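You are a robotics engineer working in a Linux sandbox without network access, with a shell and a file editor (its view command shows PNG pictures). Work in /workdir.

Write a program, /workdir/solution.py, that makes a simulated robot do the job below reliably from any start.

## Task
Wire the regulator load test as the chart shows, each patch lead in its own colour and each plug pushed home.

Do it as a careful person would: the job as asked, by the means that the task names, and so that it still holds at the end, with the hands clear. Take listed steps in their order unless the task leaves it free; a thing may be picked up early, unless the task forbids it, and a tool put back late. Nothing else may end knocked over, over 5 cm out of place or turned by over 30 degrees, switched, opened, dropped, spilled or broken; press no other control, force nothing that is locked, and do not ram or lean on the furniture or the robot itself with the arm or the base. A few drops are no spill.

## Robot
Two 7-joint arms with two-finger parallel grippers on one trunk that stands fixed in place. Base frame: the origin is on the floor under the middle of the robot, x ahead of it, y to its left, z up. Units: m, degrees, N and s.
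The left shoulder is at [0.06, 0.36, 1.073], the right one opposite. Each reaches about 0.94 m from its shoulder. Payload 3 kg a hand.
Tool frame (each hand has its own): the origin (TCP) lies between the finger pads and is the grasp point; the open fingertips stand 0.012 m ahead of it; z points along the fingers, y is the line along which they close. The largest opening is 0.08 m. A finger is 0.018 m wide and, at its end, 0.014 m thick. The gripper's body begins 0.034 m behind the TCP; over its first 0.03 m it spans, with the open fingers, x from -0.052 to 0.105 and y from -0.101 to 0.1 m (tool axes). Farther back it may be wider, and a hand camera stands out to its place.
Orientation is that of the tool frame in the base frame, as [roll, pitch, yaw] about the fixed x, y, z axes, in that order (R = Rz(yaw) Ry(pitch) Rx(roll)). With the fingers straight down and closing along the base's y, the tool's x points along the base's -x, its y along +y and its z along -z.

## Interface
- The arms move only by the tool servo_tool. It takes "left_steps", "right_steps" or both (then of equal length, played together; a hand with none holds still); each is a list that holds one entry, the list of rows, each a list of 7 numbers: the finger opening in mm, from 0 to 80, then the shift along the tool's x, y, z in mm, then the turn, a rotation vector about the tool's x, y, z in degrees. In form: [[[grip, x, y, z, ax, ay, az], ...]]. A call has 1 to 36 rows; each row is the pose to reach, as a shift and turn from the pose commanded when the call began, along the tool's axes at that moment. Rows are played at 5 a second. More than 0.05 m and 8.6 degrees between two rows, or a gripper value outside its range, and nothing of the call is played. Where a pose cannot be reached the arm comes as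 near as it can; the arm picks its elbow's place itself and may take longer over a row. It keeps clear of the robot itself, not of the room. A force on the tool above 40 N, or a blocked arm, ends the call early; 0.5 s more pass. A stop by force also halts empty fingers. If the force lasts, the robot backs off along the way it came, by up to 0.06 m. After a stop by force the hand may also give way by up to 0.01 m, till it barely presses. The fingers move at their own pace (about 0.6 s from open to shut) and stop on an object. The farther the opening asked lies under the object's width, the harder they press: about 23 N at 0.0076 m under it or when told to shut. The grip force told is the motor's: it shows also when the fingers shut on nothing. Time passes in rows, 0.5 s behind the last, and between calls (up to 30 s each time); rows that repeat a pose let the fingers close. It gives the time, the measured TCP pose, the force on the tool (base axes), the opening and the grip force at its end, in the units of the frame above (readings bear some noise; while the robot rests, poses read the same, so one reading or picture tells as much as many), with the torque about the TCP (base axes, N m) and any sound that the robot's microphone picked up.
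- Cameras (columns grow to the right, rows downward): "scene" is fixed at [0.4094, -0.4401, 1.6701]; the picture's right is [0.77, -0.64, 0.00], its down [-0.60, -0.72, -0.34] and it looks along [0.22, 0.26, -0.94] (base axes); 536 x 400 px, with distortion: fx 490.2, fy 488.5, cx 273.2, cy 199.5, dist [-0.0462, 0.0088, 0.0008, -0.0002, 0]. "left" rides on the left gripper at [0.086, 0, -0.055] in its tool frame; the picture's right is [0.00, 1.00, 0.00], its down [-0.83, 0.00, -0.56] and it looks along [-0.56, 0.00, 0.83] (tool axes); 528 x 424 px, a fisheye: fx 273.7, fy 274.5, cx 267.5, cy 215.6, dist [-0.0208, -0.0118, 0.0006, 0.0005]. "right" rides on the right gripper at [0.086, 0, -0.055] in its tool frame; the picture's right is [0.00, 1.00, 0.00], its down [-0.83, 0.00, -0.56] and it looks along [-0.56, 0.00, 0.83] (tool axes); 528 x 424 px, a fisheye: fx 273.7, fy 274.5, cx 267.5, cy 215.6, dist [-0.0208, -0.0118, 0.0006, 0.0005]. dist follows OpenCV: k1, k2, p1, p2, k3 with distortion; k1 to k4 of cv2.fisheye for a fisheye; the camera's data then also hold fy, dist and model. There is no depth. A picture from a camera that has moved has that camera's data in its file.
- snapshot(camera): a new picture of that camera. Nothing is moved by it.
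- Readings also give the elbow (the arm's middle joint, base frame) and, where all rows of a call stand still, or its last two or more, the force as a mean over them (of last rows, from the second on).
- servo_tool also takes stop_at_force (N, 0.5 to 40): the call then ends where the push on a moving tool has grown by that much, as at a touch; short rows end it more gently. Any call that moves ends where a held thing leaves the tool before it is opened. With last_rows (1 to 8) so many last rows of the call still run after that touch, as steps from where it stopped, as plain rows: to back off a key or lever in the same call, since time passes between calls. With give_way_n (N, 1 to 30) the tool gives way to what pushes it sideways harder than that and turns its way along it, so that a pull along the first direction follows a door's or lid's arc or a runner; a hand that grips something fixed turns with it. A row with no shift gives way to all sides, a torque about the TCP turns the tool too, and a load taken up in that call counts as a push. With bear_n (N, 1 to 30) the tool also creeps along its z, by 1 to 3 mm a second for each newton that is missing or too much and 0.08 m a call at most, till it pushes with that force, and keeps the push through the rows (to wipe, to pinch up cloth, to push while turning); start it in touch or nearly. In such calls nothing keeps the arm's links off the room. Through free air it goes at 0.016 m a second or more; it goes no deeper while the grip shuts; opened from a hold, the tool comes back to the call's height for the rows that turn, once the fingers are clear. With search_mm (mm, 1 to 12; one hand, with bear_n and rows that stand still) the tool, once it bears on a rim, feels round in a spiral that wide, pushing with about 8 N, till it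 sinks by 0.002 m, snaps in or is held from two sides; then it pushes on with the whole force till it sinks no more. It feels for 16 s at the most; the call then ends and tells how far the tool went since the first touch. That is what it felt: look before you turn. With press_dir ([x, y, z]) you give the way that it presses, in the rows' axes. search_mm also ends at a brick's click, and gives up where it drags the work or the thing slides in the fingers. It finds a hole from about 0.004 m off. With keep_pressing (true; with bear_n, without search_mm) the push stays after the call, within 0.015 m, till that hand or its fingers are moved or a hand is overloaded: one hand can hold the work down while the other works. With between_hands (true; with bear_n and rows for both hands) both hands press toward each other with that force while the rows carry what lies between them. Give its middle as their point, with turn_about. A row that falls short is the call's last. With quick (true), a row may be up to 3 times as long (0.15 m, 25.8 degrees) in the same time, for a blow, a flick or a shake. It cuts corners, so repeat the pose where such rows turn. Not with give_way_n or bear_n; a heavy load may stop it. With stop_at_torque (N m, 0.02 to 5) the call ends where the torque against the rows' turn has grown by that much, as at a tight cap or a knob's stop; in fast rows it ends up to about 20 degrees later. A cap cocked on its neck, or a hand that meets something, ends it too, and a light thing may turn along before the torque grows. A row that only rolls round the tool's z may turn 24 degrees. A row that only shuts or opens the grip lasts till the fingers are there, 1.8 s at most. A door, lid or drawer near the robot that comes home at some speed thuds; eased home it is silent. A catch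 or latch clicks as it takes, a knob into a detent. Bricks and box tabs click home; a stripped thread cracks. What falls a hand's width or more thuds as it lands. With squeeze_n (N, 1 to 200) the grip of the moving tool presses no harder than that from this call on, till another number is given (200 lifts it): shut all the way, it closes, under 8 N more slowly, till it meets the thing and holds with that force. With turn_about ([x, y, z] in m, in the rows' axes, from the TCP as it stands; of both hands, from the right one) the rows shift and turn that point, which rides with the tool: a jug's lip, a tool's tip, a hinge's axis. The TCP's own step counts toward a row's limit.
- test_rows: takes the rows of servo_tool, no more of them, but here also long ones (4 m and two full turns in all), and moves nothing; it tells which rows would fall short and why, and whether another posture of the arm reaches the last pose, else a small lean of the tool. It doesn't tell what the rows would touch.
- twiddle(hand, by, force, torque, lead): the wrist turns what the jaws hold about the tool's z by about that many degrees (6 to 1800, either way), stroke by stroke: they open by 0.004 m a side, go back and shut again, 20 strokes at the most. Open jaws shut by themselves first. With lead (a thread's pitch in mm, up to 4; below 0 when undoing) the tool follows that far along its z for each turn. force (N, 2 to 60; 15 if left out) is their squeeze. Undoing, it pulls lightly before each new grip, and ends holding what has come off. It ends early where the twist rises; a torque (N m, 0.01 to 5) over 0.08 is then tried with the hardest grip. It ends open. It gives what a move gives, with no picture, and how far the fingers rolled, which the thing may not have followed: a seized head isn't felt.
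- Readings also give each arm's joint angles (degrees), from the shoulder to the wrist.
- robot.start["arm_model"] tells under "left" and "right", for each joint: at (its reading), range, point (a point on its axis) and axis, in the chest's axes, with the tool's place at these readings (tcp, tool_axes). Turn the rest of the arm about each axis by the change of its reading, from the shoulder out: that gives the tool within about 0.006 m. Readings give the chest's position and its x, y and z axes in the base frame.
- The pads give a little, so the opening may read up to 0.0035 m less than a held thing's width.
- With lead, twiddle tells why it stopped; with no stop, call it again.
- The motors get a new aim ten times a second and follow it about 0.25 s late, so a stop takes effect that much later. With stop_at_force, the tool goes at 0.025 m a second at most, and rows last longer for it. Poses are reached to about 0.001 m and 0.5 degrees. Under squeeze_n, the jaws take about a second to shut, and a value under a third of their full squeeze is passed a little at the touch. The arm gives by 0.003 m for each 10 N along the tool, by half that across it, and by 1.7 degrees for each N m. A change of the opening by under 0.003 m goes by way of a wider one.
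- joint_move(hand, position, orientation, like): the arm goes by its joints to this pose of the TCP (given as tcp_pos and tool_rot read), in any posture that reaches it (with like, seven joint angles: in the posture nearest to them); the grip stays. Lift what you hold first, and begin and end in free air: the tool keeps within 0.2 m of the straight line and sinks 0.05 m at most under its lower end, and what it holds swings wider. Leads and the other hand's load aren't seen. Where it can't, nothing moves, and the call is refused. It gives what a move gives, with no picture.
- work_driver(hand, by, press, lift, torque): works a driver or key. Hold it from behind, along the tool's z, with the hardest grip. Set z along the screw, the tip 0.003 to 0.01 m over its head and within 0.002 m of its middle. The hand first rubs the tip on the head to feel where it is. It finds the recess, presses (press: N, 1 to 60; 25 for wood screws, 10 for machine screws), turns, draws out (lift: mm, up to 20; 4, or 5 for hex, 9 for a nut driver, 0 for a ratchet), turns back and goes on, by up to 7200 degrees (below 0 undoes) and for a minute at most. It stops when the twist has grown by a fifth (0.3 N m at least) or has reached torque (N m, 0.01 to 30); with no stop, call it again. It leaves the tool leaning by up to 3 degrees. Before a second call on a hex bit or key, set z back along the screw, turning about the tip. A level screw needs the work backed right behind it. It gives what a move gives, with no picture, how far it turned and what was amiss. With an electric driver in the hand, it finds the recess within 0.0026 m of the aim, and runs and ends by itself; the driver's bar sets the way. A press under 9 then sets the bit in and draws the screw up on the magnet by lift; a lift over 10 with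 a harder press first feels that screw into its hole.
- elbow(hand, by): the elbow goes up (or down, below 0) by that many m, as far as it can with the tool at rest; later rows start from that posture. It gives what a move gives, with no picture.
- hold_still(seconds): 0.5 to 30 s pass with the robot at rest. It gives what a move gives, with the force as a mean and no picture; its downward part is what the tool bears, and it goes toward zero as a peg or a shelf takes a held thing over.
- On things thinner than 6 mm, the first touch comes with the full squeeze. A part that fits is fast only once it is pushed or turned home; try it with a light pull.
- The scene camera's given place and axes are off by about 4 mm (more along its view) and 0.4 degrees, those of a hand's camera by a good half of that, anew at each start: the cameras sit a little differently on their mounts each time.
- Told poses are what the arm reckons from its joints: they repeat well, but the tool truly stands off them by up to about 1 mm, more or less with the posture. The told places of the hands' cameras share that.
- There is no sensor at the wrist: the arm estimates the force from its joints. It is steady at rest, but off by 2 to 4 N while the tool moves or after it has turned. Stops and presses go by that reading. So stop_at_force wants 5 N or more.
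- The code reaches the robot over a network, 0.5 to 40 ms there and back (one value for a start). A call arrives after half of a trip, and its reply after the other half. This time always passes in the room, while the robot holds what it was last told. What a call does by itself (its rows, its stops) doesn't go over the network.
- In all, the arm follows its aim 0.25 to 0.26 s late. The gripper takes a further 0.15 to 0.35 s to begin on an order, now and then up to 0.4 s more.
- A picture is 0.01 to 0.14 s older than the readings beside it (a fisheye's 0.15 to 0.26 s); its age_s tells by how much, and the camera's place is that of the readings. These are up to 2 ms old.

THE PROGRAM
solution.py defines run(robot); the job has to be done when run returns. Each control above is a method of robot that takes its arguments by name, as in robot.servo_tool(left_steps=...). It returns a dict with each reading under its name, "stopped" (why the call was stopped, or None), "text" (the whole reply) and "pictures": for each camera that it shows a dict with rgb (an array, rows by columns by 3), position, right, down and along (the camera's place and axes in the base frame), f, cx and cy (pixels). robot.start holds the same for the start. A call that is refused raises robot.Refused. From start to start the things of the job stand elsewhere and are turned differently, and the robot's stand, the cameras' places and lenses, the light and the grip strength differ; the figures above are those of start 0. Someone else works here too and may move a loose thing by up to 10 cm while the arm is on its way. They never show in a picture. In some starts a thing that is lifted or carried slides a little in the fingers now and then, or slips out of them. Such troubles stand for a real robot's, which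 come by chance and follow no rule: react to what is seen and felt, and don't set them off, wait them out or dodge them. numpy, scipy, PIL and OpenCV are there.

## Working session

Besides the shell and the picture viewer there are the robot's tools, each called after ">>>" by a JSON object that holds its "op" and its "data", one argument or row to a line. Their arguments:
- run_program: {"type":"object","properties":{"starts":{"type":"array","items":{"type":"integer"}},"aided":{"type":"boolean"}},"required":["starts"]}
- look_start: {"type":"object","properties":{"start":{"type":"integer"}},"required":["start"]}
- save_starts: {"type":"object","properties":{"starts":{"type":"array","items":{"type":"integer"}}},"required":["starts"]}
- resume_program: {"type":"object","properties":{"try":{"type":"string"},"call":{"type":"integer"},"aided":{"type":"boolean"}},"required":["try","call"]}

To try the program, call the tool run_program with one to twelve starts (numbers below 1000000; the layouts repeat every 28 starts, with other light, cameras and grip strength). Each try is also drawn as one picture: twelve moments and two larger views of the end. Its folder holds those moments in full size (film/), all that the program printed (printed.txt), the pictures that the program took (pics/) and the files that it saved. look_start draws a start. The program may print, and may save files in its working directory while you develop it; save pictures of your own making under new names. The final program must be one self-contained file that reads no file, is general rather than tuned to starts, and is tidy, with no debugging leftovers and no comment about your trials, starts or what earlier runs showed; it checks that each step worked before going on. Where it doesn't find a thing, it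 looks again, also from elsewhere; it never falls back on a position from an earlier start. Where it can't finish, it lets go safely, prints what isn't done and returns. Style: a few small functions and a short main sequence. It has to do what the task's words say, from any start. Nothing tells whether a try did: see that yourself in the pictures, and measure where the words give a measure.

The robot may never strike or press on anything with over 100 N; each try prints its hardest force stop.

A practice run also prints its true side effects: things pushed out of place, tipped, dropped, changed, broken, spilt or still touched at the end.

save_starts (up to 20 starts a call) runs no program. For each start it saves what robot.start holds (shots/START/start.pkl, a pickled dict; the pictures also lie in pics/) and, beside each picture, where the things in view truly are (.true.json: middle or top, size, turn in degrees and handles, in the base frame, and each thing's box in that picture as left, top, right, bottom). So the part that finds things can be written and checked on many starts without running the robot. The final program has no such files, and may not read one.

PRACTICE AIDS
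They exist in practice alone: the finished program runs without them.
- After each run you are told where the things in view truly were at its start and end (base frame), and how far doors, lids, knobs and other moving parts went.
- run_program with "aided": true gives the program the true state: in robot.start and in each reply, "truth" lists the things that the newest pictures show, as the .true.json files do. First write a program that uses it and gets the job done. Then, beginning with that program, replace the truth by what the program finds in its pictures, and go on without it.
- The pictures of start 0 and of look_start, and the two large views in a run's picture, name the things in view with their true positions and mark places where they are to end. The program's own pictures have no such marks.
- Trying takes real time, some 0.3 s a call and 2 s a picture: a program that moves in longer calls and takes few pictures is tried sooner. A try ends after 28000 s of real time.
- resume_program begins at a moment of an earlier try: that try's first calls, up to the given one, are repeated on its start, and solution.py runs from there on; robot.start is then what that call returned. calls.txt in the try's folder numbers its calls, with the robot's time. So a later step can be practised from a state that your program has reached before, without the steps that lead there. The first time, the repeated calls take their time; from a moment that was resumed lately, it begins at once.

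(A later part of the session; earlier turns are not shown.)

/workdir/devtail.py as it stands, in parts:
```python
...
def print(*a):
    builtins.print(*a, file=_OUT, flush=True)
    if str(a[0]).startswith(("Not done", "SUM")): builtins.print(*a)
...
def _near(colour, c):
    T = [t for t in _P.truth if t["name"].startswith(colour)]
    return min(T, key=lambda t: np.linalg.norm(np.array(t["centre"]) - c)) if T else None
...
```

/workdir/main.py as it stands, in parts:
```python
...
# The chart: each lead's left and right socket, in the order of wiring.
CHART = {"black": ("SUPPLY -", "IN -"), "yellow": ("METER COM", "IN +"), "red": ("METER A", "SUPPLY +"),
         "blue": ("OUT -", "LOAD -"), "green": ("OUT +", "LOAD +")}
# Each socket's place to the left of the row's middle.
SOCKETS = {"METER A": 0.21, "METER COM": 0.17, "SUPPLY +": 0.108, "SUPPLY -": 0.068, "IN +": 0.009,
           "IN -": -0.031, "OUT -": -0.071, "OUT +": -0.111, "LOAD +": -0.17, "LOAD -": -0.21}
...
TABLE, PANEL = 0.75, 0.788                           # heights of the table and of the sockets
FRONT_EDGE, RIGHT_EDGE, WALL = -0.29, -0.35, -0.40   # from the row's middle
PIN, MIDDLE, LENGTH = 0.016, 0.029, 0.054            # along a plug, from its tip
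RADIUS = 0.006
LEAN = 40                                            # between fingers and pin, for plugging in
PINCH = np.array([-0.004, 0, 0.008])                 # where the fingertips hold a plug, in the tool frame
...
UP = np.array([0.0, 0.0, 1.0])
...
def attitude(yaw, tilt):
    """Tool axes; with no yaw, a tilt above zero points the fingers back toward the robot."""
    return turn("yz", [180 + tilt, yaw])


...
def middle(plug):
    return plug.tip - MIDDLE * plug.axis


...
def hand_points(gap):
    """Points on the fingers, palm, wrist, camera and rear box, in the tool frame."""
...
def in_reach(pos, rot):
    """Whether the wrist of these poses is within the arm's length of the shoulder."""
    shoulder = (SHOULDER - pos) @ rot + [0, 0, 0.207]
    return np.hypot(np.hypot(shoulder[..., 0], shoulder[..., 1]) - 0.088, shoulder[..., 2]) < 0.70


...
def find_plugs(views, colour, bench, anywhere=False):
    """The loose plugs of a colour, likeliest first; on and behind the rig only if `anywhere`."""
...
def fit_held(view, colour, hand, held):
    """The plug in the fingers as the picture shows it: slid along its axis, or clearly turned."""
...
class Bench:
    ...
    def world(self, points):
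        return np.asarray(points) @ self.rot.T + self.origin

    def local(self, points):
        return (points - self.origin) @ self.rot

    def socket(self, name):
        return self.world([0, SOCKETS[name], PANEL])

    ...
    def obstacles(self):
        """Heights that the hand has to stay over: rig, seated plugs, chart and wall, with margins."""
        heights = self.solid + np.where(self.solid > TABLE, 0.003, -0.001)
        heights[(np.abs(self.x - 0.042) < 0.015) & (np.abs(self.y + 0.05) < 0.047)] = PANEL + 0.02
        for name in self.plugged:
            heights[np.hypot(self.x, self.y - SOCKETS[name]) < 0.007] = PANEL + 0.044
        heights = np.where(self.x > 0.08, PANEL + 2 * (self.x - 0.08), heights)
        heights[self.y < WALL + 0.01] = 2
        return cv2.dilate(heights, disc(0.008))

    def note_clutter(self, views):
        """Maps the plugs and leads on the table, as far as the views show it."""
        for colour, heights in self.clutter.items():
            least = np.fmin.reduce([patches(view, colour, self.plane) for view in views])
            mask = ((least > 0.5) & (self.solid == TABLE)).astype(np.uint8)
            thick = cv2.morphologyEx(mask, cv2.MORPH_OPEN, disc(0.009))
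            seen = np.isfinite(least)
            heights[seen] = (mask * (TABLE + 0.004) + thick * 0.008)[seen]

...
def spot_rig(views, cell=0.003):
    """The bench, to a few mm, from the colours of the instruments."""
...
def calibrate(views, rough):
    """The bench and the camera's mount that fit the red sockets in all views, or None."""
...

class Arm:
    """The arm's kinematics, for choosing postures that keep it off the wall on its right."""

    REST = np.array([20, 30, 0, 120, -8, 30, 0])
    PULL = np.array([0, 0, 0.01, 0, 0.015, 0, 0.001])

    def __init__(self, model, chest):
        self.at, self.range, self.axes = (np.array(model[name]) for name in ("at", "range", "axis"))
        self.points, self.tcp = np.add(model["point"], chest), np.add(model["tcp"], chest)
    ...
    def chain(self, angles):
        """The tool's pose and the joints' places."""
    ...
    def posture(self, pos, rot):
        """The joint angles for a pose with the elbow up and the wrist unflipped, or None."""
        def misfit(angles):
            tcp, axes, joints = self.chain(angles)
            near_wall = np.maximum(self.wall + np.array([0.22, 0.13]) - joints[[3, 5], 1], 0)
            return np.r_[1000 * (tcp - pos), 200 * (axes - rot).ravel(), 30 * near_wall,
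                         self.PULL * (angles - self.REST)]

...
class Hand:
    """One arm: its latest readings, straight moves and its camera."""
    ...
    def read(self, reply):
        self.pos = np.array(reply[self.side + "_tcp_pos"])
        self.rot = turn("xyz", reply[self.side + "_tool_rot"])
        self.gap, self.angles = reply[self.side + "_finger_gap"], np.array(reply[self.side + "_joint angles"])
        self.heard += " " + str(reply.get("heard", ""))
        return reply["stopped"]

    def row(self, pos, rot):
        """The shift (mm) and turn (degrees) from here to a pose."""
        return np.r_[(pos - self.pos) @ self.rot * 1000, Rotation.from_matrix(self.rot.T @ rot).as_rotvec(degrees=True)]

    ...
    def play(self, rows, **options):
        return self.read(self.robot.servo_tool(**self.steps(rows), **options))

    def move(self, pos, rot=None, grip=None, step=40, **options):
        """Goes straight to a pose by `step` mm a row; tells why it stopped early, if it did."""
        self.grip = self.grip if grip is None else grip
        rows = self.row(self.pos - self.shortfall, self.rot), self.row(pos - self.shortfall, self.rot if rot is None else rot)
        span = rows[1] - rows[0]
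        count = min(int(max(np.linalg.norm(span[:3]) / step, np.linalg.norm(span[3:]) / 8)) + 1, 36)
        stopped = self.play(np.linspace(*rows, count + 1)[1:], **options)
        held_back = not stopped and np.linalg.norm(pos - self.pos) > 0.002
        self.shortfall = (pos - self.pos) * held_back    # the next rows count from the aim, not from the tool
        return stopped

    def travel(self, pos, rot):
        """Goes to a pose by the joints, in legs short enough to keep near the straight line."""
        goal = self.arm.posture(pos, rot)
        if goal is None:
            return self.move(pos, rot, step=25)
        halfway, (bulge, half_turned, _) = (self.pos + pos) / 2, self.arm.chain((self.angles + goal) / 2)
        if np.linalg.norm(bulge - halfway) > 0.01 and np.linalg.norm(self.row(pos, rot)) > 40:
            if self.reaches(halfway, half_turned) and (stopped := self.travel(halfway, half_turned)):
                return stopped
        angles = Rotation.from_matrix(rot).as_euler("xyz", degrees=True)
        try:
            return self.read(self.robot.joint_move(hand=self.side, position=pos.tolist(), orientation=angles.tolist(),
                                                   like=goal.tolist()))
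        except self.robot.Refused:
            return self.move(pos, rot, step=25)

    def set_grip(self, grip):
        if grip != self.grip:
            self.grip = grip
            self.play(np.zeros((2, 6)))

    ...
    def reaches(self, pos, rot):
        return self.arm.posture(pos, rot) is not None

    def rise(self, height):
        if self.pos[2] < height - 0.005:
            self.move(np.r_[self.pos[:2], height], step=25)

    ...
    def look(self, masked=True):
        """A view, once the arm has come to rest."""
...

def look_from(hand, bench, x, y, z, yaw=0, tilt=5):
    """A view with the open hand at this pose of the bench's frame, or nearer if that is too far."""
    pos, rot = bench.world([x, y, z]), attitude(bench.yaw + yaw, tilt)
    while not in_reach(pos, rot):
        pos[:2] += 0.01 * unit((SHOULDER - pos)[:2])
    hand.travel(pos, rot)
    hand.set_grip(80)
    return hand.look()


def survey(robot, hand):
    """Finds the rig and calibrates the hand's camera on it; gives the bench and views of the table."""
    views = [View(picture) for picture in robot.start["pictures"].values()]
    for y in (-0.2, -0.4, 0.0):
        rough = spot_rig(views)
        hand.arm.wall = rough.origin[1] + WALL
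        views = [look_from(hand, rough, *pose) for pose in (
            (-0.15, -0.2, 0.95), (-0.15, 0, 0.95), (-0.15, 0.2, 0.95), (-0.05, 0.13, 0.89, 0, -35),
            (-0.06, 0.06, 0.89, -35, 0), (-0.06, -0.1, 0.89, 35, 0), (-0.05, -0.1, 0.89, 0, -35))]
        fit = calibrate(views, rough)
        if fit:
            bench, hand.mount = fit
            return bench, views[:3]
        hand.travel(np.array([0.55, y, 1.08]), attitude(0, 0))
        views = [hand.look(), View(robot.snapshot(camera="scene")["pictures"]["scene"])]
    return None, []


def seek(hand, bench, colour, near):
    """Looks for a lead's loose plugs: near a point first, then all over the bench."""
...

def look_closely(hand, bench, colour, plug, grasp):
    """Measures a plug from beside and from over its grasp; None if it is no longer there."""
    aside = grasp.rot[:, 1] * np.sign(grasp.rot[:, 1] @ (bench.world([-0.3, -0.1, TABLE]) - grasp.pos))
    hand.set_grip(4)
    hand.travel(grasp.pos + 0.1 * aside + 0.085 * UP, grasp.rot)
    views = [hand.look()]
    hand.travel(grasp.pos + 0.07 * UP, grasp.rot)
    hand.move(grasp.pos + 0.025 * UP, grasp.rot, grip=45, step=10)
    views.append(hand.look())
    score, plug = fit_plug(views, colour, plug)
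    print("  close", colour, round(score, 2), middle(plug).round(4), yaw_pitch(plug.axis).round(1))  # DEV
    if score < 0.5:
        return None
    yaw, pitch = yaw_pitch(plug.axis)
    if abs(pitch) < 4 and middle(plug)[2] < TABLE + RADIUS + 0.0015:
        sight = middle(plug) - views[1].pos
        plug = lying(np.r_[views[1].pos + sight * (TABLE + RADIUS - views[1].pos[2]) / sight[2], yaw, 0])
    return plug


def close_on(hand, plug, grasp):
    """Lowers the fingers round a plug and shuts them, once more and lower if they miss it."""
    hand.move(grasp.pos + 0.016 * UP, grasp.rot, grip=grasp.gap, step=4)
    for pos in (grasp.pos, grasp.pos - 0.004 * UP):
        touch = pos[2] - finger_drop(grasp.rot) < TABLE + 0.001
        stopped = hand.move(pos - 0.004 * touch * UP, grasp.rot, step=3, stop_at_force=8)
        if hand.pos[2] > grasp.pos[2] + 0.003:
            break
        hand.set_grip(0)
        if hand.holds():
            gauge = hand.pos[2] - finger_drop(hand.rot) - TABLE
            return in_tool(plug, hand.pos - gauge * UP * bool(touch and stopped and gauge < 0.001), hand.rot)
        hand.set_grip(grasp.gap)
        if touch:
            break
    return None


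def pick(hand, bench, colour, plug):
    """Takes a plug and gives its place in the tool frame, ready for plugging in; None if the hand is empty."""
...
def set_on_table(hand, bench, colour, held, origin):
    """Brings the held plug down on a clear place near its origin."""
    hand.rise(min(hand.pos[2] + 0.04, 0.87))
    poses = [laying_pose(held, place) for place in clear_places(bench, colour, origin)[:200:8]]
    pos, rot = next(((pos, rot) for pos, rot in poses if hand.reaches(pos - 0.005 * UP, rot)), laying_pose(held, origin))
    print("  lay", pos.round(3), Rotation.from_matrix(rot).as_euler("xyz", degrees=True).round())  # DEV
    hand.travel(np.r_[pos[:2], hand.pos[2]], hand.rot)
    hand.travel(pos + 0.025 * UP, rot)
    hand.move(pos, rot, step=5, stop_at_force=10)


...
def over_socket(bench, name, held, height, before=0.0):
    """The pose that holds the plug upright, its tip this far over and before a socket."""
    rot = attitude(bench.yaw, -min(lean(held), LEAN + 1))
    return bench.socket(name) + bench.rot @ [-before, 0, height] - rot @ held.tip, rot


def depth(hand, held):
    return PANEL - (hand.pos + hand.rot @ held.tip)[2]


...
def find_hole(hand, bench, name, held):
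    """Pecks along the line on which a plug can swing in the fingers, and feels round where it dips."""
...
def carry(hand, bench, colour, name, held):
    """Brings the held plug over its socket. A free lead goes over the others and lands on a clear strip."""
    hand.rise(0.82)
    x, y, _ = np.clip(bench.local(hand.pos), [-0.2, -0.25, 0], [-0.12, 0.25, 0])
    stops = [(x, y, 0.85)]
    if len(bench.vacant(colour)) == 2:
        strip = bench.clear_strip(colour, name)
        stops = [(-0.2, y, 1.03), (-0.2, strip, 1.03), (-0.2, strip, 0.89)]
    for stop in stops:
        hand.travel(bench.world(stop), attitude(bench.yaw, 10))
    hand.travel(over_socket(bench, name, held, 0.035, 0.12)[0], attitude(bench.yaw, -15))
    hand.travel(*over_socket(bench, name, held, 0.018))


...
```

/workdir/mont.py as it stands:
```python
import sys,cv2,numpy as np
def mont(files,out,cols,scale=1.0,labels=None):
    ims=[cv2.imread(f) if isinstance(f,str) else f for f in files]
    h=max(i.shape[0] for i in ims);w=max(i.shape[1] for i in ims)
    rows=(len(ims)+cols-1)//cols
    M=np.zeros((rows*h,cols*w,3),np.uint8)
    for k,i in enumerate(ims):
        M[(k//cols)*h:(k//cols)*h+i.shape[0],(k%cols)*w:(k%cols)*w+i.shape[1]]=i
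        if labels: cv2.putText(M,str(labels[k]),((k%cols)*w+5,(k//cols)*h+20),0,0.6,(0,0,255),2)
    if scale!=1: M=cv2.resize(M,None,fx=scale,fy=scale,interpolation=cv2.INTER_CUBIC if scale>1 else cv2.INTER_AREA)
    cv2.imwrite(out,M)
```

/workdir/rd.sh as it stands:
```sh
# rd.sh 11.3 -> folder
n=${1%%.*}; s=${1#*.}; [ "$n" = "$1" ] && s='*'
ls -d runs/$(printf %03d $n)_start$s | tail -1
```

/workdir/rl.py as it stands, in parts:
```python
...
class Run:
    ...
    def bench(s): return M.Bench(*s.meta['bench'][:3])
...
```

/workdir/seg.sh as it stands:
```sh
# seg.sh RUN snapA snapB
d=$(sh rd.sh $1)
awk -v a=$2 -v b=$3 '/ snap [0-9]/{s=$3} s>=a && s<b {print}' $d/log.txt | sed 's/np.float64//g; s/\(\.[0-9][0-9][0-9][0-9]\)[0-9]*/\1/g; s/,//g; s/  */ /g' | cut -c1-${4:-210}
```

```bash
cd /workdir && cat > t12.py <<'E'
"""Timeline of the heights of plugs in sockets."""
import sys,numpy as np, main as M
from rl import Run
for a in sys.argv[1].split(','):
    r=Run(a); b=r.bench(); last={}; out=[]
    for k,l in enumerate(r.log):
        for t in l['truth'] or []:
            if 'plug' not in t['name']: continue
            for n in M.SOCKETS:
                if np.linalg.norm(b.socket(n)[:2]-t['centre'][:2])<0.004 and t['centre'][2]<0.812:
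                    z=t['centre'][2]
                    if last.get(n,0.799)!=z: out.append(f"[{k}] {n} {z}")
                    last[n]=z
    print(a,'; '.join(out))
E
python3 t12.py 11.0,11.1,11.3,13.1,13.2,13.5,13.8,13.10,13.19; python3 - <<'E'
from rl import Run
r=Run('13.1')
for t in r.log[-2]['truth']: print({k:v for k,v in t.items() if k not in('box','corners')})
E
```

```text
11.0 
11.1 [49] LOAD - 0.8; [54] OUT - 0.8; [62] LOAD + 0.8; [62] LOAD - 0.799
11.3 
13.1 [24] IN + 0.8; [52] SUPPLY + 0.802; [58] OUT - 0.8; [70] LOAD + 0.8
13.2 [36] SUPPLY + 0.8; [60] OUT + 0.8
13.5 [43] IN + 0.801; [44] METER COM 0.8; [44] IN + 0.802; [75] OUT + 0.802
13.8 [37] IN + 0.801; [37] METER COM 0.8
13.10 
13.19 
{'name': 'yellow patch lead', 'centre': [0.673, -0.096, 0.817], 'top_z': 0.846}
{'name': 'yellow patch plug', 'centre': [0.664, -0.01, 0.799], 'size': [0.012, 0.012, 0.054], 'yaw': 179.0, 'tilt': 0, 'foot_top_z': [0.772, 0.826]}
{'name': 'yellow patch plug', 'centre': [0.664, -0.171, 0.8], 'size': [0.012, 0.012, 0.054], 'yaw': -89.0, 'tilt': 0, 'foot_top_z': [0.773, 0.827]}
{'name': 'green patch lead', 'centre': [0.679, -0.335, 0.839], 'top_z': 0.862}
{'name': 'green patch plug', 'centre': [0.664, -0.291, 0.799], 'size': [0.012, 0.012, 0.054], 'yaw': -90.0, 'tilt': 1, 'foot_top_z': [0.772, 0.826]}
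{'name': 'green patch plug', 'centre': [0.664, -0.35, 0.8], 'size': [0.012, 0.012, 0.054], 'yaw': -92.0, 'tilt': 1, 'foot_top_z': [0.773, 0.827]}
{'name': 'black patch lead', 'centre': [0.701, -0.132, 0.841], 'top_z': 0.851}
{'name': 'black patch plug', 'centre': [0.664, -0.112, 0.799], 'size': [0.012, 0.012, 0.054], 'yaw': -91.0, 'tilt': 0, 'foot_top_z': [0.772, 0.826]}
{'name': 'black patch plug', 'centre': [0.664, -0.211, 0.799], 'size': [0.012, 0.012, 0.054], 'yaw': -90.0, 'tilt': 0, 'foot_top_z': [0.772, 0.826]}
{'name': 'red patch lead', 'centre': [0.664, 0.004, 0.822], 'top_z': 0.849}
{'name': 'red patch plug', 'centre': [0.664, 0.03, 0.799], 'size': [0.012, 0.012, 0.054], 'yaw': -90.0, 'tilt': 0, 'foot_top_z': [0.772, 0.826]}
{'name': 'red patch plug', 'centre': [0.664, -0.072, 0.802], 'size': [0.012, 0.012, 0.054], 'yaw': 116.0, 'tilt': 1, 'foot_top_z': [0.775, 0.829]}
{'name': 'blue patch lead', 'centre': [0.66, -0.295, 0.817], 'top_z': 0.845}
{'name': 'blue patch plug', 'centre': [0.664, -0.251, 0.8], 'size': [0.012, 0.012, 0.054], 'yaw': -91.0, 'tilt': 0, 'foot_top_z': [0.773, 0.827]}
{'name': 'blue patch plug', 'centre': [0.664, -0.39, 0.799], 'size': [0.012, 0.012, 0.054], 'yaw': -43.0, 'tilt': 1, 'foot_top_z': [0.772, 0.826]}
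{'name': 'brown kit box inner wall', 'centre': [0.437, 0.43, 0.751], 'handles': [[0.426, 0.43, 0.751]], 'moves': 'turns', 'axis': [0.0, 1.0, 0.0], 'pivot': [0.456, 0.43, 0.751], 'now': 0.0, 'shut_open': [90.0, 0.0]}
```

```bash
cd /workdir && for k in 23 57 69; do sh seg.sh 13.1 $k $((k+1)) 175 | grep -A3 "searched" ; echo; done; sh seg.sh 13.1 49 53 150 | grep -v "cand\|TRUE\|hold_" | cut -c1-120; grep -h "pushed" runs/01[1-7]*/log.txt | awk '{print $2, ($3=="snap"?"S":"-")}' | sort -n | tr '\n' ';'
```

```text
 searched 10.0
 #521 t748 servo [0.6557 -0.349 0.8064] [180.0 41.0 179.7] F [-4.4 -1.0 11.4] gap 0.0112 q [5 38 -4 134 -1 -33 4] {'stop_at_force': 26} snap ['right hand out of reach approach
 pushed 15.2 snap [ 0.6629 -0.349 0.7728]
 #522 t750 servo [0.6557 -0.349 0.8068] [-180.0 40.8 179.8] F [0.1 -0.6 1.6] gap 0.0203 q [5 37 -4 134 -1 -33 4] 

 #357 snap 49
 held fit [(0.513 [-1.8 -0.0 0.0 1.5]) (0.436 [-2.3 0.2 14.4 1.4])]
 #358 t516 servo [0.655 -0.0701 0.8254] [-179.6 40.1 -179.6] F [1.1 1.4 1.2] gap 0.0119 q [66 47 -41 121 -9 -12 53] 
 #359 t517 servo [0.6549 -0.0697 0.823] [179.8 40.0 180.0] F [0.3 -0.4 2.9] gap 0.0119 q [66 47 -40 121 -9 -12 53] 
 #360 t518 servo [0.6556 -0.0707 0.8197] [179.7 40.4 179.7] F [0.2 0.1 -0.6] gap 0.0119 q [66 48 -40 121 -8 -13 53] {'st
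 depth 0.5
 #361 t527 servo [0.6555 -0.0702 0.8097] [-179.2 40.6 -179.3] F [0.5 0.1 0.7] gap 0.0119 q [66 50 -40 120 -7 -13 53] {'b
 searched 10.5
 #362 t528 servo [0.6556 -0.0702 0.8065] [-179.6 41.4 -179.7] F [-2.8 -4.7 24.2] gap 0.0119 q [67 51 -41 120 -6 -14 53] 
 pushed 13.6 [ 0.6649 -0.0704 0.7744]
 #363 t531 servo [0.6552 -0.0701 0.8074] [-179.6 41.5 -179.7] F [0.2 0.1 0.2] gap 0.0199 q [67 51 -41 120 -6 -15 53] 
 #364 t532 servo [0.6599 -0.07 0.8036] [-179.5 31.1 -179.4] F [-8.8 -2.7 12.9] gap 0.0203 q [52 43 -27 116 -12 -2 48] 
 #365 t532 servo [0.6619 -0.0704 0.8042] [179.9 31.8 -179.9] F [-3.4 -2.2 1.3] gap 0.0199 q [52 44 -28 117 -12 -4 48] 
 #366 t535 servo [0.6627 -0.0705 0.8048] [-179.9 32.0 180.0] F [-4.2 -2.4 1.4] gap 0.0123 q [53 44 -28 116 -12 -3 48] 
 #367 t536 servo [0.6627 -0.0705 0.8046] [180.0 32.2 179.9] F [-7.3 -5.5 16.5] gap 0.0123 q [53 44 -28 116 -12 -4 48] {'
 pushed 17.4 [ 0.6648 -0.0705 0.7706]
 #368 t537 servo [0.6629 -0.0701 0.8285] [-180.0 32.1 -180.0] F [0.0 -0.5 -0.1] gap 0.0123 q [54 40 -29 118 -12 -2 47] 
 #370 snap 50
 held fit [(0.543 [-4.0 -0.0 0.0 1.3]) (0.472 [-3.9 0.3 3.4 1.3])]
 #371 t540 servo [0.6651 -0.0698 0.823] [-180.0 32.1 -180.0] F [0.0 -0.2 -0.1] gap 0.0123 q [53 41 -28 117 -12 -2 47] 
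 #372 t541 servo [0.6641 -0.0697 0.8214] [-180.0 32.1 -180.0] F [0.3 -0.1 1.6] gap 0.0123 q [53 41 -29 117 -12 -2 48] 
 #373 t542 servo [0.6643 -0.0691 0.8205] [179.6 32.0 -179.5] F [-0.4 0.5 0.3] gap 0.0123 q [52 41 -28 117 -12 -2 47] {'s
 depth -2.5
 #374 t547 servo [0.6632 -0.0712 0.8076] [179.6 31.5 179.9] F [0.0 1.1 -0.2] gap 0.0123 q [52 43 -27 117 -12 -3 47] {'be
 searched 10.4
 #375 t549 servo [0.6634 -0.0709 0.807] [179.6 31.6 180.0] F [1.3 1.0 3.9] gap 0.0123 q [52 43 -27 117 -11 -3 47] {'stop
 pushed 11.0 [ 0.6652 -0.0707 0.777 ]
 #376 t551 servo [0.6634 -0.0709 0.8071] [179.6 31.5 180.0] F [1.5 0.6 1.1] gap 0.0203 q [52 43 -27 117 -11 -3 47] 
 #377 t552 servo [0.6613 -0.0708 0.8088] [-179.9 32.1 -179.8] F [1.5 0.8 -0.1] gap 0.0203 q [54 43 -29 117 -11 -3 48] 
 #378 t553 servo [0.661 -0.0693 0.811] [-179.9 32.1 -179.8] F [0.9 -0.5 -0.6] gap 0.0203 q [54 43 -29 117 -11 -3 48] 
 #379 t554 servo [0.6613 -0.0705 0.8111] [179.9 32.1 179.9] F [0.9 -2.5 0.1] gap 0.0123 q [53 43 -28 117 -11 -3 47] 
 #380 t556 servo [0.6613 -0.0705 0.808] [179.8 32.5 179.9] F [-4.5 -6.4 22.5] gap 0.0123 q [54 43 -29 117 -11 -4 48] {'s
 pushed 14.0 [ 0.6636 -0.0704 0.774 ]
 #381 t557 servo [0.661 -0.069 0.8263] [179.7 32.1 179.9] F [-0.8 0.7 0.1] gap 0.0123 q [54 40 -29 118 -11 -2 47] 
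 #383 snap 51
 held fit [(0.495 [-0.7 0.0 -0.0 1.3]) (0.43 [-0.6 0.5 -0.7 1.4])]
 #384 t559 servo [0.6583 -0.0698 0.8258] [-179.6 31.6 -179.7] F [0.9 0.1 -0.1] gap 0.0123 q [54 40 -29 118 -11 -1 47] 
 #385 t560 servo [0.6585 -0.0703 0.8253] [-179.9 32.3 -179.9] F [-0.1 0.0 -0.1] gap 0.0123 q [55 41 -30 118 -11 -2 47] 
 #386 t561 servo [0.6583 -0.0705 0.8221] [179.5 32.2 179.8] F [0.1 1.3 0.7] gap 0.0123 q [54 41 -29 118 -11 -3 47] {'sto
 depth -0.8
 #387 t568 servo [0.6615 -0.0712 0.8112] [179.4 32.0 179.8] F [-0.2 1.7 2.0] gap 0.0123 q [53 42 -28 117 -10 -4 47] {'be
 searched 10.1
 #388 t569 servo [0.6617 -0.0711 0.8071] [179.3 32.4 179.6] F [-5.1 -3.8 20.8] gap 0.0123 q [53 43 -28 117 -10 -4 47] {'
 pushed 14.2 snap [ 0.664 -0.0708 0.7738]
 #389 t572 servo [0.6616 -0.0711 0.8081] [179.3 32.5 179.6] F [0.3 -0.7 -0.8] gap 0.0203 q [53 43 -28 117 -10 -4 47] 
 #390 t573 servo [0.6319 -0.0718 0.8163] [-179.9 31.6 -179.9] F [1.8 -0.4 -3.1] gap 0.0203 q [58 40 -31 123 -10 -5 48] 
 #392 snap 52
 #393 t575 joint [0.553 -0.0696 0.8698] [-179.8 20.3 -179.7] F [0.7 -0.3 -2.0] gap 0.0203 q [54 20 -24 134 -16 11 48] {'
== red SUPPLY + True
 #394 t577 joint [0.5427 -0.189 0.905] [-176.5 7.0 178.5] F [0.6 -1.9 -3.2] gap 0.0203 q [22 8 -2 138 -12 29 32] {'hand'
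 #395 t578 joint [0.5343 -0.3084 0.9397] [179.9 -4.7 180.0] F [-1.1 -0.2 -4.3] gap 0.0203 q [12 1 -6 137 1 46 5] {'hand'
 #396 t580 servo [0.5339 -0.3085 0.9399] [-180.0 -4.8 180.0] F [-0.8 -1.0 -2.5] gap 0.0794 q [12 1 -6 137 1 46 5] 
10.0 -;10.6 -;10.7 -;11.0 -;11.5 -;12.5 -;12.5 -;12.6 -;12.7 -;13.2 -;13.4 -;13.5 -;13.6 -;13.7 -;14.0 -;14.0 S;14.1 -;14.1 -;14.2 S;14.2 S;14.3 -;14.6 -;14.6 -;14.8 S;14.9 -;15.0 -;15.0 S;15.0 S;15.1 -;15.1 S;15.1 S;15.2 S;15.2 S;15.2 S;15.2 S;15.2 S;15.3 -;15.3 S;15.3 S;15.3 S;15.3 S;15.3 S;15.4 S;15.4 S;15.4 S;15.4 S;15.4 S;15.5 S;15.5 S;15.5 S;15.5 S;15.5 S;15.6 -;15.6 S;15.6 S;15.6 S;15.6 S;15.6 S;15.7 S;15.7 S;15.7 S;15.7 S;15.8 S;15.8 S;15.8 S;15.8 S;15.8 S;15.9 S;15.9 S;15.9 S;15.9 S;16.0 S;16.0 S;16.0 S;16.0 S;16.0 S;16.0 S;16.0 S;16.0 S;16.0 S;16.1 -;16.1 -;16.1 S;16.1 S;16.1 S;16.1 S;16.2 S;16.2 S;16.2 S;16.2 S;16.2 S;16.2 S;16.3 -;16.3 -;16.3 S;16.3 S;16.3 S;16.3 S;16.3 S;16.4 -;16.4 S;16.4 S;16.5 S;16.5 S;16.6 -;16.6 S;16.6 S;16.7 -;16.7 S;16.7 S;16.8 -;17.1 S;17.3 S;17.4 -;17.8 S;17.9 -;18.0 -;18.0 S;18.5 S;18.6 -;21.2 -;21.5 -;
```

```bash
cd /workdir && python3 - <<'E'
import glob,re
for f in sorted(glob.glob('runs/01[3-7]*/log.txt')):
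    L=open(f).read().split('\n')
    for i,l in enumerate(L):
        if l.startswith('  pushed') and ('searched' in L[i-2] or 'straight' in L[i-2]):
            m=re.search(r'servo \[(.*?)\] \[(.*?)\] F \[(.*?)\] gap (\S+) q \[(.*?)\]',L[i-1])
            d=float(l.split()[1])
            if 'snap' not in l or d<15.3:
                print(f[5:-8],L[i-2].split()[-1],d,'S' if 'snap' in l else '-','stop' if 'stopped' in L[i-1] else 'reach' if 'reach' in L[i-1] else 'end',m.group(1),'F',m.group(3),m.group(4),'q6',m.group(5).split(',')[5])
E
```

```text
013_start1 10.0 13.5 - end 0.6547, 0.0306, 0.8096 F -3.1, -5.3, 23.1 0.0112 q6  -2
013_start1 9.5 15.1 S stop 0.6601, 0.031, 0.8065 F -0.2, -0.2, 0.6 0.0115 q6  6
013_start1 10.5 13.6 - end 0.6556, -0.0702, 0.8065 F -2.8, -4.7, 24.2 0.0119 q6  -14
013_start1 10.4 11.0 - stop 0.6634, -0.0709, 0.807 F 1.3, 1.0, 3.9 0.0123 q6  -3
013_start1 10.1 14.2 S end 0.6617, -0.0711, 0.8071 F -5.1, -3.8, 20.8 0.0123 q6  -4
013_start1 10.4 15.2 S end 0.6562, -0.3891, 0.8063 F -6.3, 0.9, 20.6 0.0115 q6  -33
013_start1 10.0 15.2 S reach 0.6557, -0.349, 0.8064 F -4.4, -1.0, 11.4 0.0112 q6  -33
013_start10 10.3 13.2 - end 0.7638, -0.1704, 0.8063 F -7.4, -3.8, 20.1 0.0116 q6  -2
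013_start10 10.4 12.7 - end 0.7613, -0.1705, 0.8057 F -7.2, -2.4, 20.3 0.0116 q6  -2
013_start10 8.9 15.2 S end 0.7573, -0.1704, 0.8096 F -8.6, -1.3, 19.6 0.0112 q6  -14
013_start10 8.3 14.8 S end 0.757, -0.2905, 0.8064 F -8.4, -1.7, 17.7 0.0112 q6  -20
013_start10 5.5 21.2 - end 0.7746, -0.2555, 0.8081 F 5.5, -1.2, 10.6 0.0114 q6  -16
013_start19 10.7 14.3 - end 0.7551, -0.0716, 0.8085 F -7.1, -3.2, 17.6 0.0113 q6  -5
013_start19 10.2 12.5 - end 0.7632, -0.0712, 0.8048 F -6.9, -5.4, 19.5 0.0115 q6  6
013_start19 9.8 13.7 - end 0.7587, -0.0714, 0.8022 F -6.9, -4.8, 20.6 0.0115 q6  5
013_start2 9.8 15.0 S end 0.6548, -0.4906, 0.807 F -3.5, 2.0, 21.2 0.0112 q6  -31
013_start2 14.8 15.1 - end 0.6413, -0.4509, 0.8085 F -4.5, 1.1, 20.2 0.0112 q6  -33
013_start5 16.2 16.6 - end 0.6479, -0.0638, 0.8153 F 0.3, -1.8, 18.0 0.0113 q6  -13
013_start5 10.1 14.2 S end 0.6607, -0.3421, 0.807 F -5.3, -0.6, 21.6 0.0116 q6  -19
013_start8 8.5 15.0 S end 0.7573, 0.0294, 0.8063 F -5.9, -4.6, 17.3 0.011 q6  5
016_start1 180 11.5 - stop 0.6587, -0.0709, 0.8068 F 1.5, 0.0, 2.6 0.0115 q6  -14
```

```bash
cd /workdir && python3 - <<'E'
import re
s=open('main.py').read()
def rep(a,b,n=1):
    global s
    assert s.count(a)>=1,a
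    if n==1: assert s.count(a)==1,(a,s.count(a))
    s=s.replace(a,b)
def between(a,b,new):
    global s
    i=s.index(a); j=s.index(b,i) if b else len(s)
    s=s[:i]+new+s[j:]
rep('''CHART = {"black": ("SUPPLY -", "IN -"), "yellow": ("METER COM", "IN +"), "red": ("METER A", "SUPPLY +"),
         "blue": ("OUT -", "LOAD -"), "green": ("OUT +", "LOAD +")}''','''CHART = {"black": ("SUPPLY -", "IN -"), "red": ("METER A", "SUPPLY +"), "yellow": ("METER COM", "IN +"),
         "green": ("OUT +", "LOAD +"), "blue": ("OUT -", "LOAD -")}''')
rep("-0.29, -0.35, -0.40 ","-0.29, -0.35, -0.37 ")
rep("RADIUS = 0.006\n","RADIUS, LEAD = 0.006, 0.28                           # a plug's radius, a lead's length\n")
rep("heights[self.y < WALL + 0.01] = 2","heights[self.y < WALL + 0.004] = 2")
rep("np.array([0.22, 0.13])","np.array([0.17, 0.125])")
rep('''    def note_clutter(self, views):''','''    def may_catch(self, points):
        """Whether a lead that is plugged in at both ends is long enough to loop round any of the points."""
        return any(sum(np.linalg.norm(points - self.socket(name) - 0.04 * UP, axis=-1) for name in ends).min() < LEAD
                   for ends in CHART.values() if self.plugged.issuperset(ends))

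    def note_clutter(self, views):''')
rep('''class Arm:''','''class Blocked(Exception):
    """The hand didn't get to where it was sent."""


class Arm:''')
rep("np.linalg.norm(span[3:]) / 8)) + 1, 36)","np.linalg.norm(span[3:]) / np.clip(step, 4, 8))) + 1, 36)")
between("    def travel(self, pos, rot):","    def set_grip(",'''    def feel(self, pos, rot=None):
        """Goes slowly to a pose and stops at a light push or pull; tells whether it got there."""
        return not self.move(pos, rot, step=4.5, stop_at_force=10)

    def travel(self, pos, rot):
        """Goes to a pose by the joints, in legs short enough to keep near the straight line."""
        goal = self.arm.posture(pos, rot)
        if goal is None:
            raise Blocked
        halfway, (bulge, half_turned, _) = (self.pos + pos) / 2, self.arm.chain((self.angles + goal) / 2)
        if np.linalg.norm(bulge - halfway) > 0.01 and np.linalg.norm(self.row(pos, rot)) > 40:
            if self.reaches(halfway, half_turned):
                self.travel(halfway, half_turned)
        angles = Rotation.from_matrix(rot).as_euler("xyz", degrees=True)
        try:
            arrived = not self.read(self.robot.joint_move(hand=self.side, position=pos.tolist(),
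                                                          orientation=angles.tolist(), like=goal.tolist()))
            self.shortfall = np.zeros(3)
        except self.robot.Refused:
            arrived = self.feel(pos, rot)
        if not arrived:
            raise Blocked

    def sweep(self, pos, rot):
        """Points that the hand passes on its way to a pose."""
        rows = np.linspace(0, self.row(pos, rot), 9)
        turns = self.rot @ Rotation.from_rotvec(rows[:, 3:], degrees=True).as_matrix()
        return self.pos + rows[:, None, :3] @ self.rot.T / 1000 + hand_points(40) @ turns.transpose(0, 2, 1)

''')
rep('''            self.move(np.r_[self.pos[:2], height], step=25)''','''            self.feel(np.r_[self.pos[:2], height])''')
between("def look_from(hand","def survey(",'''def go(hand, bench, pos, rot):
    """Goes to a pose: by the joints in free air, by feel where a lead may catch on the hand."""
    for goal in (pos, np.r_[pos[:2], max(pos[2], hand.pos[2])]):
        if not bench.may_catch(hand.sweep(goal, rot)) and hand.reaches(goal, rot):
            hand.travel(goal, rot)
            if goal is pos:
                return
    if not (hand.reaches(pos, rot) and hand.feel(pos, rot)):
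        raise Blocked


def station(hand, bench, x, y, z, tilt, yaw=0):
    """This pose of the bench's frame, or the nearest toward the middle that the arm reaches."""
    pos, rot = bench.world([x, max(y, WALL + 0.12), z]), attitude(bench.yaw + yaw, tilt)
    nearer = np.linspace(pos, [0.5, bench.origin[1], z], 25)
    return next((p for p in nearer if in_reach(p, rot) and hand.reaches(p, rot)), pos), rot


def get_clear(hand, bench):
    """Draws the hand out from among the leads; one that catches is tipped off on another way out."""
    hand.rise(0.84)
    if not bench.may_catch(hand.sweep(hand.pos, hand.rot)):
        return
    y = bench.local(hand.pos)[1]
    low, high = [(-0.08, y, 0.83, 10), (-0.16, y, 0.83, 30)], [(-0.04, y, 0.86, -30), (-0.04, y, 0.93, -30)]
    for way in ([], low, high, [(-0.06, y + 0.05, 0.85, 0, 40)], [(-0.06, y - 0.05, 0.85, 0, -40)]):
        for pose in way + [(-0.14, y, 0.92, -10)]:
            start = hand.pos
            if not hand.feel(*station(hand, bench, *pose)):
                print("  CAUGHT", pose)  # DEV
                hand.look()  # DEV
                hand.move(hand.pos + np.clip(start - hand.pos, -0.01, 0.01), step=4)
                break
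        else:
            return
    raise Blocked


def look_from(hand, bench, x, y, z, tilt=5, yaw=0):
    """A view with the open hand at this pose of the bench's frame."""
    go(hand, bench, *station(hand, bench, x, y, z, tilt, yaw))
    hand.set_grip(80)
    return hand.look()


''')
between("        views = [look_from(hand, rough, *pose) for pose in (","        fit = calibrate(",'''        views = [look_from(hand, rough, -0.15, side, 0.95) for side in (-0.2, 0, 0.2)]
        rough = spot_rig(views)
        views += [look_from(hand, rough, *pose) for pose in (
            (-0.05, 0.13, 0.89, -35), (-0.06, 0.06, 0.89, 0, -35), (-0.06, -0.1, 0.89, 0, 35), (-0.05, -0.1, 0.89, -35))]
''')
rep('''            bench, hand.mount = fit
''','''            bench, hand.mount = fit
            hand.arm.wall = bench.origin[1] + WALL
''')
between("def look_closely(","    hand.move(grasp.pos + 0.025 * UP",'''def look_closely(hand, bench, colour, plug, grasp):
    """Measures a plug from beside and from over its grasp; None if it is no longer there."""
    aside = grasp.rot[:, 1] * np.sign(grasp.rot[:, 1] @ (bench.world([-0.3, -0.1, TABLE]) - grasp.pos))
    beside = [grasp.pos + shift * aside + 0.085 * UP for shift in (0.1, 0.07, 0.04)]
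    hand.set_grip(4)
    go(hand, bench, next((pos for pos in beside if hand.reaches(pos, grasp.rot)), grasp.pos + 0.085 * UP), grasp.rot)
    views = [hand.look()]
    go(hand, bench, grasp.pos + 0.07 * UP, grasp.rot)
''')
rep('''    hand.move(grasp.pos + 0.025 * UP, grasp.rot, grip=45, step=10)
''','''    if hand.move(grasp.pos + 0.025 * UP, grasp.rot, grip=45, step=5, stop_at_force=10):
        raise Blocked
''')
rep('''        if hand.pos[2] > grasp.pos[2] + 0.003:
            break
''','''        if stopped and hand.pos[2] > pos[2] + 0.001:
            hand.move(pos, grasp.rot, step=1, stop_at_force=14)
        if hand.pos[2] > grasp.pos[2] + 0.004:
            break
''')
rep('''    hand.travel(np.r_[pos[:2], hand.pos[2]], hand.rot)
    hand.travel(pos + 0.025 * UP, rot)
''','''    over = np.r_[pos[:2], max(hand.pos[2], pos[2] + 0.03)]
    go(hand, bench, over, hand.rot if hand.reaches(over, hand.rot) else rot)
    go(hand, bench, pos + 0.025 * UP, rot)
''')
rep('''    for stop in stops:
        hand.travel(bench.world(stop), attitude(bench.yaw, 10))
    hand.travel(over_socket(bench, name, held, 0.035, 0.12)[0], attitude(bench.yaw, -15))
    hand.travel(*over_socket(bench, name, held, 0.018))
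''','''    for stop in stops:
        go(hand, bench, *station(hand, bench, *stop, 10))
    go(hand, bench, *station(hand, bench, -0.13, SOCKETS[name], 0.857, -15))
    go(hand, bench, *over_socket(bench, name, held, 0.018))
''')
open('main.py','w').write(s)
E
cat > e5.py <<'E'

def _z(colour, bench, name):
    _P.snapshot(camera="right")
    t = _near(colour, bench.socket(name)); return t["centre"][2], t["tilt"]
def _run(robot):
    Hand(robot, "left").move(np.array([0.38, 0.5, 1.1]), attitude(0, 0))
    hand = Hand(robot, "right")
    bench, views = survey(robot, hand)
    bench.note_clutter(views)
    F = lambda: np.array(_P.last["right_contact_force"])
    for colour, name, how in (("black", "IN +", "steps"), ("red", "SUPPLY +", "wiggle"), ("yellow", "METER A", "wiggle"), ("green", "OUT +", "give"), ("blue", "LOAD -", "wiggle")):
        plugs = find_plugs(views, colour, bench)
        plugs = seek(hand, bench, colour, middle(plugs[0]))
        held = pick(hand, bench, colour, plugs[0])
        if not held: continue
        carry(hand, bench, colour, name, held)
        held = fit_held(hand.look(masked=False), colour, hand, held)
        for rnd in range(2):
            hand.heard = ""
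            if not find_hole(hand, bench, name, held): break
            f0 = F(); out = []
            if how == "steps":
                for k in range(14):
                    f = F() - f0
                    hand.play([np.r_[(np.r_[f[:2] * 0.12, -1.0]) @ hand.rot, 0, 0, 0]])
                    out.append("%.1f:%s%s" % (depth(hand, held) * 1000, (F() - f0).round().astype(int).tolist(), "S" * ("snap" in hand.heard)))
            elif how == "wiggle":
                a = np.radians(np.arange(0, 720, 45)); c = np.column_stack([np.cos(a), np.sin(a), 0 * a])
                hand.play(np.pad(c @ hand.rot, [(2, 2), (0, 3)]), bear_n=18 + 4 * rnd, press_dir=(-UP @ hand.rot).tolist())
            else:
                hand.move(hand.pos - (PIN + 0.009 - depth(hand, held)) * UP, step=1, give_way_n=2)
            print("SUM", how, name, " ".join(out), "depth %.1f" % (depth(hand, held) * 1000), (F() - f0).round(1), hand.heard.split(), _z(colour, bench, name))
            if rnd == 0:
                hand.heard = ""; out = []
                for k in range(6):
                    hand.play([np.r_[np.array([0, 0, 3.0]) @ hand.rot, 0, 0, 0]])
                    out.append("%.1f:%d%s" % (depth(hand, held) * 1000, (F() - f0)[2], "P" * ("pop" in hand.heard)))
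                hand.move(*over_socket(bench, name, held, 0.018), step=4)
                print("SUM pull", " ".join(out))
                held = fit_held(hand.look(masked=False), colour, hand, held)
        hand.set_grip(20); hand.feel(hand.pos - 0.05 * hand.rot[:, 2]); hand.feel(*station(hand, bench, -0.14, SOCKETS[name], 0.92, -10))
E
cat main.py devtail.py e5.py > solution.py
```

```text
(no output)
```

>>> {"op": "run_program", "data": {
  "starts": [19,1],
  "aided": true
}}

```text
start 19: the program ran to its end; ended at 408 s after 288 calls; force stops 0; side effects: none; picture: runs/019_start19/film.png
truly, at the start (base frame, m): yellow patch lead middle [0.674, 0.06, 0.753]; yellow patch plug middle [0.585, 0.021, 0.756], turned -53.0 degrees; yellow patch plug middle [0.611, -0.014, 0.756], turned -53.0 degrees; green patch lead middle [0.715, -0.087, 0.759]; green patch plug middle [0.668, -0.092, 0.756], turned -112.0 degrees; green patch plug middle [0.651, -0.133, 0.756], turned -112.0 degrees; black patch lead middle [0.628, -0.15, 0.753]; black patch plug middle [0.533, -0.12, 0.756], turned -74.0 degrees; black patch plug middle [0.545, -0.162, 0.756], turned -74.0 degrees; red patch lead middle [0.626, -0.255, 0.753]; red patch plug middle [0.531, -0.235, 0.756], turned -89.0 degrees; red patch plug middle [0.532, -0.279, 0.756], turned -89.0 degrees; blue patch lead middle [0.703, -0.48, 0.753]; blue patch plug middle [0.617, -0.434, 0.756], turned -106.0 degrees; blue patch plug middle [0.606, -0.476, 0.756], turned -106.0 degrees; logic analyser middle [0.64, 0.23, 0.758], turned 7.0 degrees
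truly, at the end (base frame, m): yellow patch lead middle [0.674, 0.06, 0.753]; yellow patch plug middle [0.585, 0.021, 0.756], turned -53.0 degrees; yellow patch plug middle [0.611, -0.014, 0.756], turned -54.0 degrees; green patch lead middle [0.698, -0.219, 0.822]; green patch plug middle [0.763, -0.29, 0.807], turned -92.0 degrees; green patch plug middle [0.629, -0.229, 0.756], turned 174.0 degrees; black patch lead middle [0.769, -0.252, 0.814]; black patch plug middle [0.764, -0.171, 0.799], turned -90.0 degrees; black patch plug middle [0.672, -0.283, 0.759], turned -64.0 degrees; red patch lead middle [0.753, -0.013, 0.804]; red patch plug middle [0.633, -0.029, 0.758], turned -73.0 degrees; red patch plug middle [0.764, -0.072, 0.799], turned -90.0 degrees; blue patch lead middle [0.703, -0.48, 0.753]; blue patch plug middle [0.617, -0.434, 0.756], turned -106.0 degrees; blue patch plug middle [0.606, -0.476, 0.756], turned -106.0 degrees; brown kit box inner wall middle [0.537, 0.43, 0.751], turned to 0.0 degrees (shut 90.0, open 0.0)
truly, parts that move: brown kit box inner wall turns from 90 (shut) to 0 (open) degrees: 0 at the start, 0 to 0 on the way, 0 at the end
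SUM steps IN + 7.5:[0, 0, -1] 9.0:[1, 0, -1] 9.5:[1, 0, 0] 10.1:[0, 0, 1] 10.1:[0, 0, 2] 10.5:[0, -1, 3] 11.1:[0, -1, 5] 11.6:[-1, 0, 5] 11.6:[-1, 0, 5] 12.2:[-1, 0, 7] 12.7:[-2, 0, 8] 15.6:[-1, 0, 6]S 15.8:[-1, 0, 6]S 16.4:[-1, 0, 7]S depth 16.4 [-1.2 -0.2  7.3] ['snap'] (0.799, 2)
SUM pull 16.4:2 16.4:-2 16.4:-7 14.8:-12 8.8:-7 6.6:-7
SUM steps IN + 11.4:[-1, -1, 2] 11.4:[-1, -1, 4] 11.4:[-2, -1, 6] 11.5:[-2, -1, 8] 12.0:[0, 1, 8] 12.3:[-2, -1, 10] 12.4:[0, 0, 11] 15.5:[2, 0, 8]S 16.4:[-2, -1, 9]S 16.4:[0, -1, 9]S 16.4:[0, -1, 11]S 16.4:[-1, -1, 13]S 16.4:[-1, -1, 15]S 16.4:[-3, 0, 16]S depth 16.4 [-2.7 -0.3 16.3] ['snap'] (0.799, 0)
SUM wiggle SUPPLY +  depth 16.5 [-5.7 -3.2 15.9] ['snap'] (0.799, 0)
SUM pull 16.5:11 16.4:5 16.4:0 16.4:-5 16.2:-10 12.9:-12
SUM wiggle SUPPLY +  depth 16.6 [-5.6 -5.3 20.8] ['snap'] (0.799, 1)
SUM give OUT +  depth 14.5 [-3.1 -1.7 17.3] [] (0.801, 1)
SUM pull 14.5:12 14.5:7 14.4:1 12.9:-1 12.9:-6 12.5:-10
SUM give OUT +  depth 7.6 [-1.4  1.5  4.7] [] (0.807, 6)
SUM crash Traceback (most recent call last):
  File "solution.py", line 1098, in run
    try: _run(_P)
         ~~~~^^^^
  File "solution.py", line 1115, in _run
    plugs = seek(hand, bench, colour, middle(plugs[0]))
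                                             ~~~~~^^^
IndexError: list index out of range

SUM cpu 38 calls 288 pics 36

start 1: the program ran to its end; ended at 228 s after 168 calls; force stops 0; side effects: none; picture: runs/019_start1/film.png
truly, at the start (base frame, m): yellow patch lead middle [0.562, 0.053, 0.753]; yellow patch plug middle [0.472, 0.091, 0.756], turned -100.0 degrees; yellow patch plug middle [0.465, 0.048, 0.756], turned -100.0 degrees; green patch lead middle [0.603, -0.082, 0.753]; green patch plug middle [0.535, -0.041, 0.756], turned -104.0 degrees; green patch plug middle [0.524, -0.084, 0.756], turned -104.0 degrees; black patch lead middle [0.604, -0.253, 0.755]; black patch plug middle [0.544, -0.267, 0.756], turned -101.0 degrees; black patch plug middle [0.535, -0.31, 0.756], turned -101.0 degrees; red patch lead middle [0.546, -0.316, 0.753]; red patch plug middle [0.474, -0.251, 0.756], turned -119.0 degrees; red patch plug middle [0.452, -0.29, 0.756], turned -119.0 degrees; blue patch lead middle [0.592, -0.413, 0.767]; blue patch plug middle [0.522, -0.37, 0.756], turned -113.0 degrees; blue patch plug middle [0.505, -0.411, 0.756], turned -113.0 degrees; logic analyser middle [0.54, 0.23, 0.758], turned 7.0 degrees
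truly, at the end (base frame, m): yellow patch lead middle [0.562, 0.053, 0.753]; yellow patch plug middle [0.472, 0.091, 0.756], turned -100.0 degrees; yellow patch plug middle [0.465, 0.048, 0.756], turned -100.0 degrees; green patch lead middle [0.603, -0.081, 0.753]; green patch plug middle [0.535, -0.04, 0.756], turned -104.0 degrees; green patch plug middle [0.523, -0.081, 0.756], turned -103.0 degrees; black patch lead middle [0.645, -0.118, 0.816]; black patch plug middle [0.664, -0.171, 0.799], turned -90.0 degrees; black patch plug middle [0.556, -0.135, 0.757], turned -142.0 degrees; red patch lead middle [0.677, -0.051, 0.79]; red patch plug middle [0.557, -0.06, 0.756], turned -115.0 degrees; red patch plug middle [0.664, -0.072, 0.799], turned -90.0 degrees; blue patch lead middle [0.592, -0.413, 0.767]; blue patch plug middle [0.522, -0.37, 0.756], turned -113.0 degrees; blue patch plug middle [0.505, -0.411, 0.756], turned -113.0 degrees; wiring chart middle [0.862, -0.07, 0.883], turned -82.0 degrees
truly, parts that move: brown kit box inner wall turns from 90 (shut) to 0 (open) degrees: 0 at the start, 0 to 0 on the way, 0 at the end
SUM steps IN + 8.2:[1, 1, 0] 8.7:[1, 1, 0] 9.4:[0, 1, 2] 9.7:[0, 1, 3] 10.2:[1, 1, 4] 10.4:[1, 1, 4] 11.1:[0, 1, 5] 11.2:[0, 1, 6] 13.8:[0, -1, 4] 14.8:[0, 2, 4]S 15.6:[0, 0, 5]S 15.6:[-1, 0, 6]S 15.7:[-1, -1, 8]S 15.7:[-2, 0, 10]S depth 15.7 [-1.8  0.1  9.7] ['snap'] (0.799, 0)
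SUM pull 15.7:5 15.6:0 15.6:-8 12.6:-12 6.5:-6 2.5:-4P
SUM steps IN + 7.9:[0, 0, 0] 8.6:[0, 0, 0] 9.5:[0, 0, 2] 9.8:[-1, 0, 3] 9.9:[-1, 0, 3] 10.6:[-1, 0, 5] 11.0:[-2, -1, 7] 11.2:[-2, -2, 8] 13.0:[1, 0, 6] 14.4:[-2, 0, 6]S 15.0:[0, 0, 6]S 15.5:[0, 0, 7]S 15.5:[-1, 0, 10]S 15.5:[-1, -1, 12]S depth 15.5 [-0.8 -0.7 11.8] ['snap'] (0.799, 0)
SUM wiggle SUPPLY +  depth 15.9 [-1.5 -0.9 14.2] ['snap'] (0.799, 0)
SUM pull 15.8:10 15.8:3 15.8:-2 15.7:-9 13.9:-12 7.9:-7
SUM wiggle SUPPLY +  depth 15.7 [-4.5 -2.2 17.7] ['snap'] (0.799, 0)
SUM crash Traceback (most recent call last):
  File "solution.py", line 1098, in run
    try: _run(_P)
         ~~~~^^^^
  File "solution.py", line 1115, in _run
    plugs = seek(hand, bench, colour, middle(plugs[0]))
                                             ~~~~~^^^
IndexError: list index out of range

SUM cpu 26 calls 168 pics 24
```

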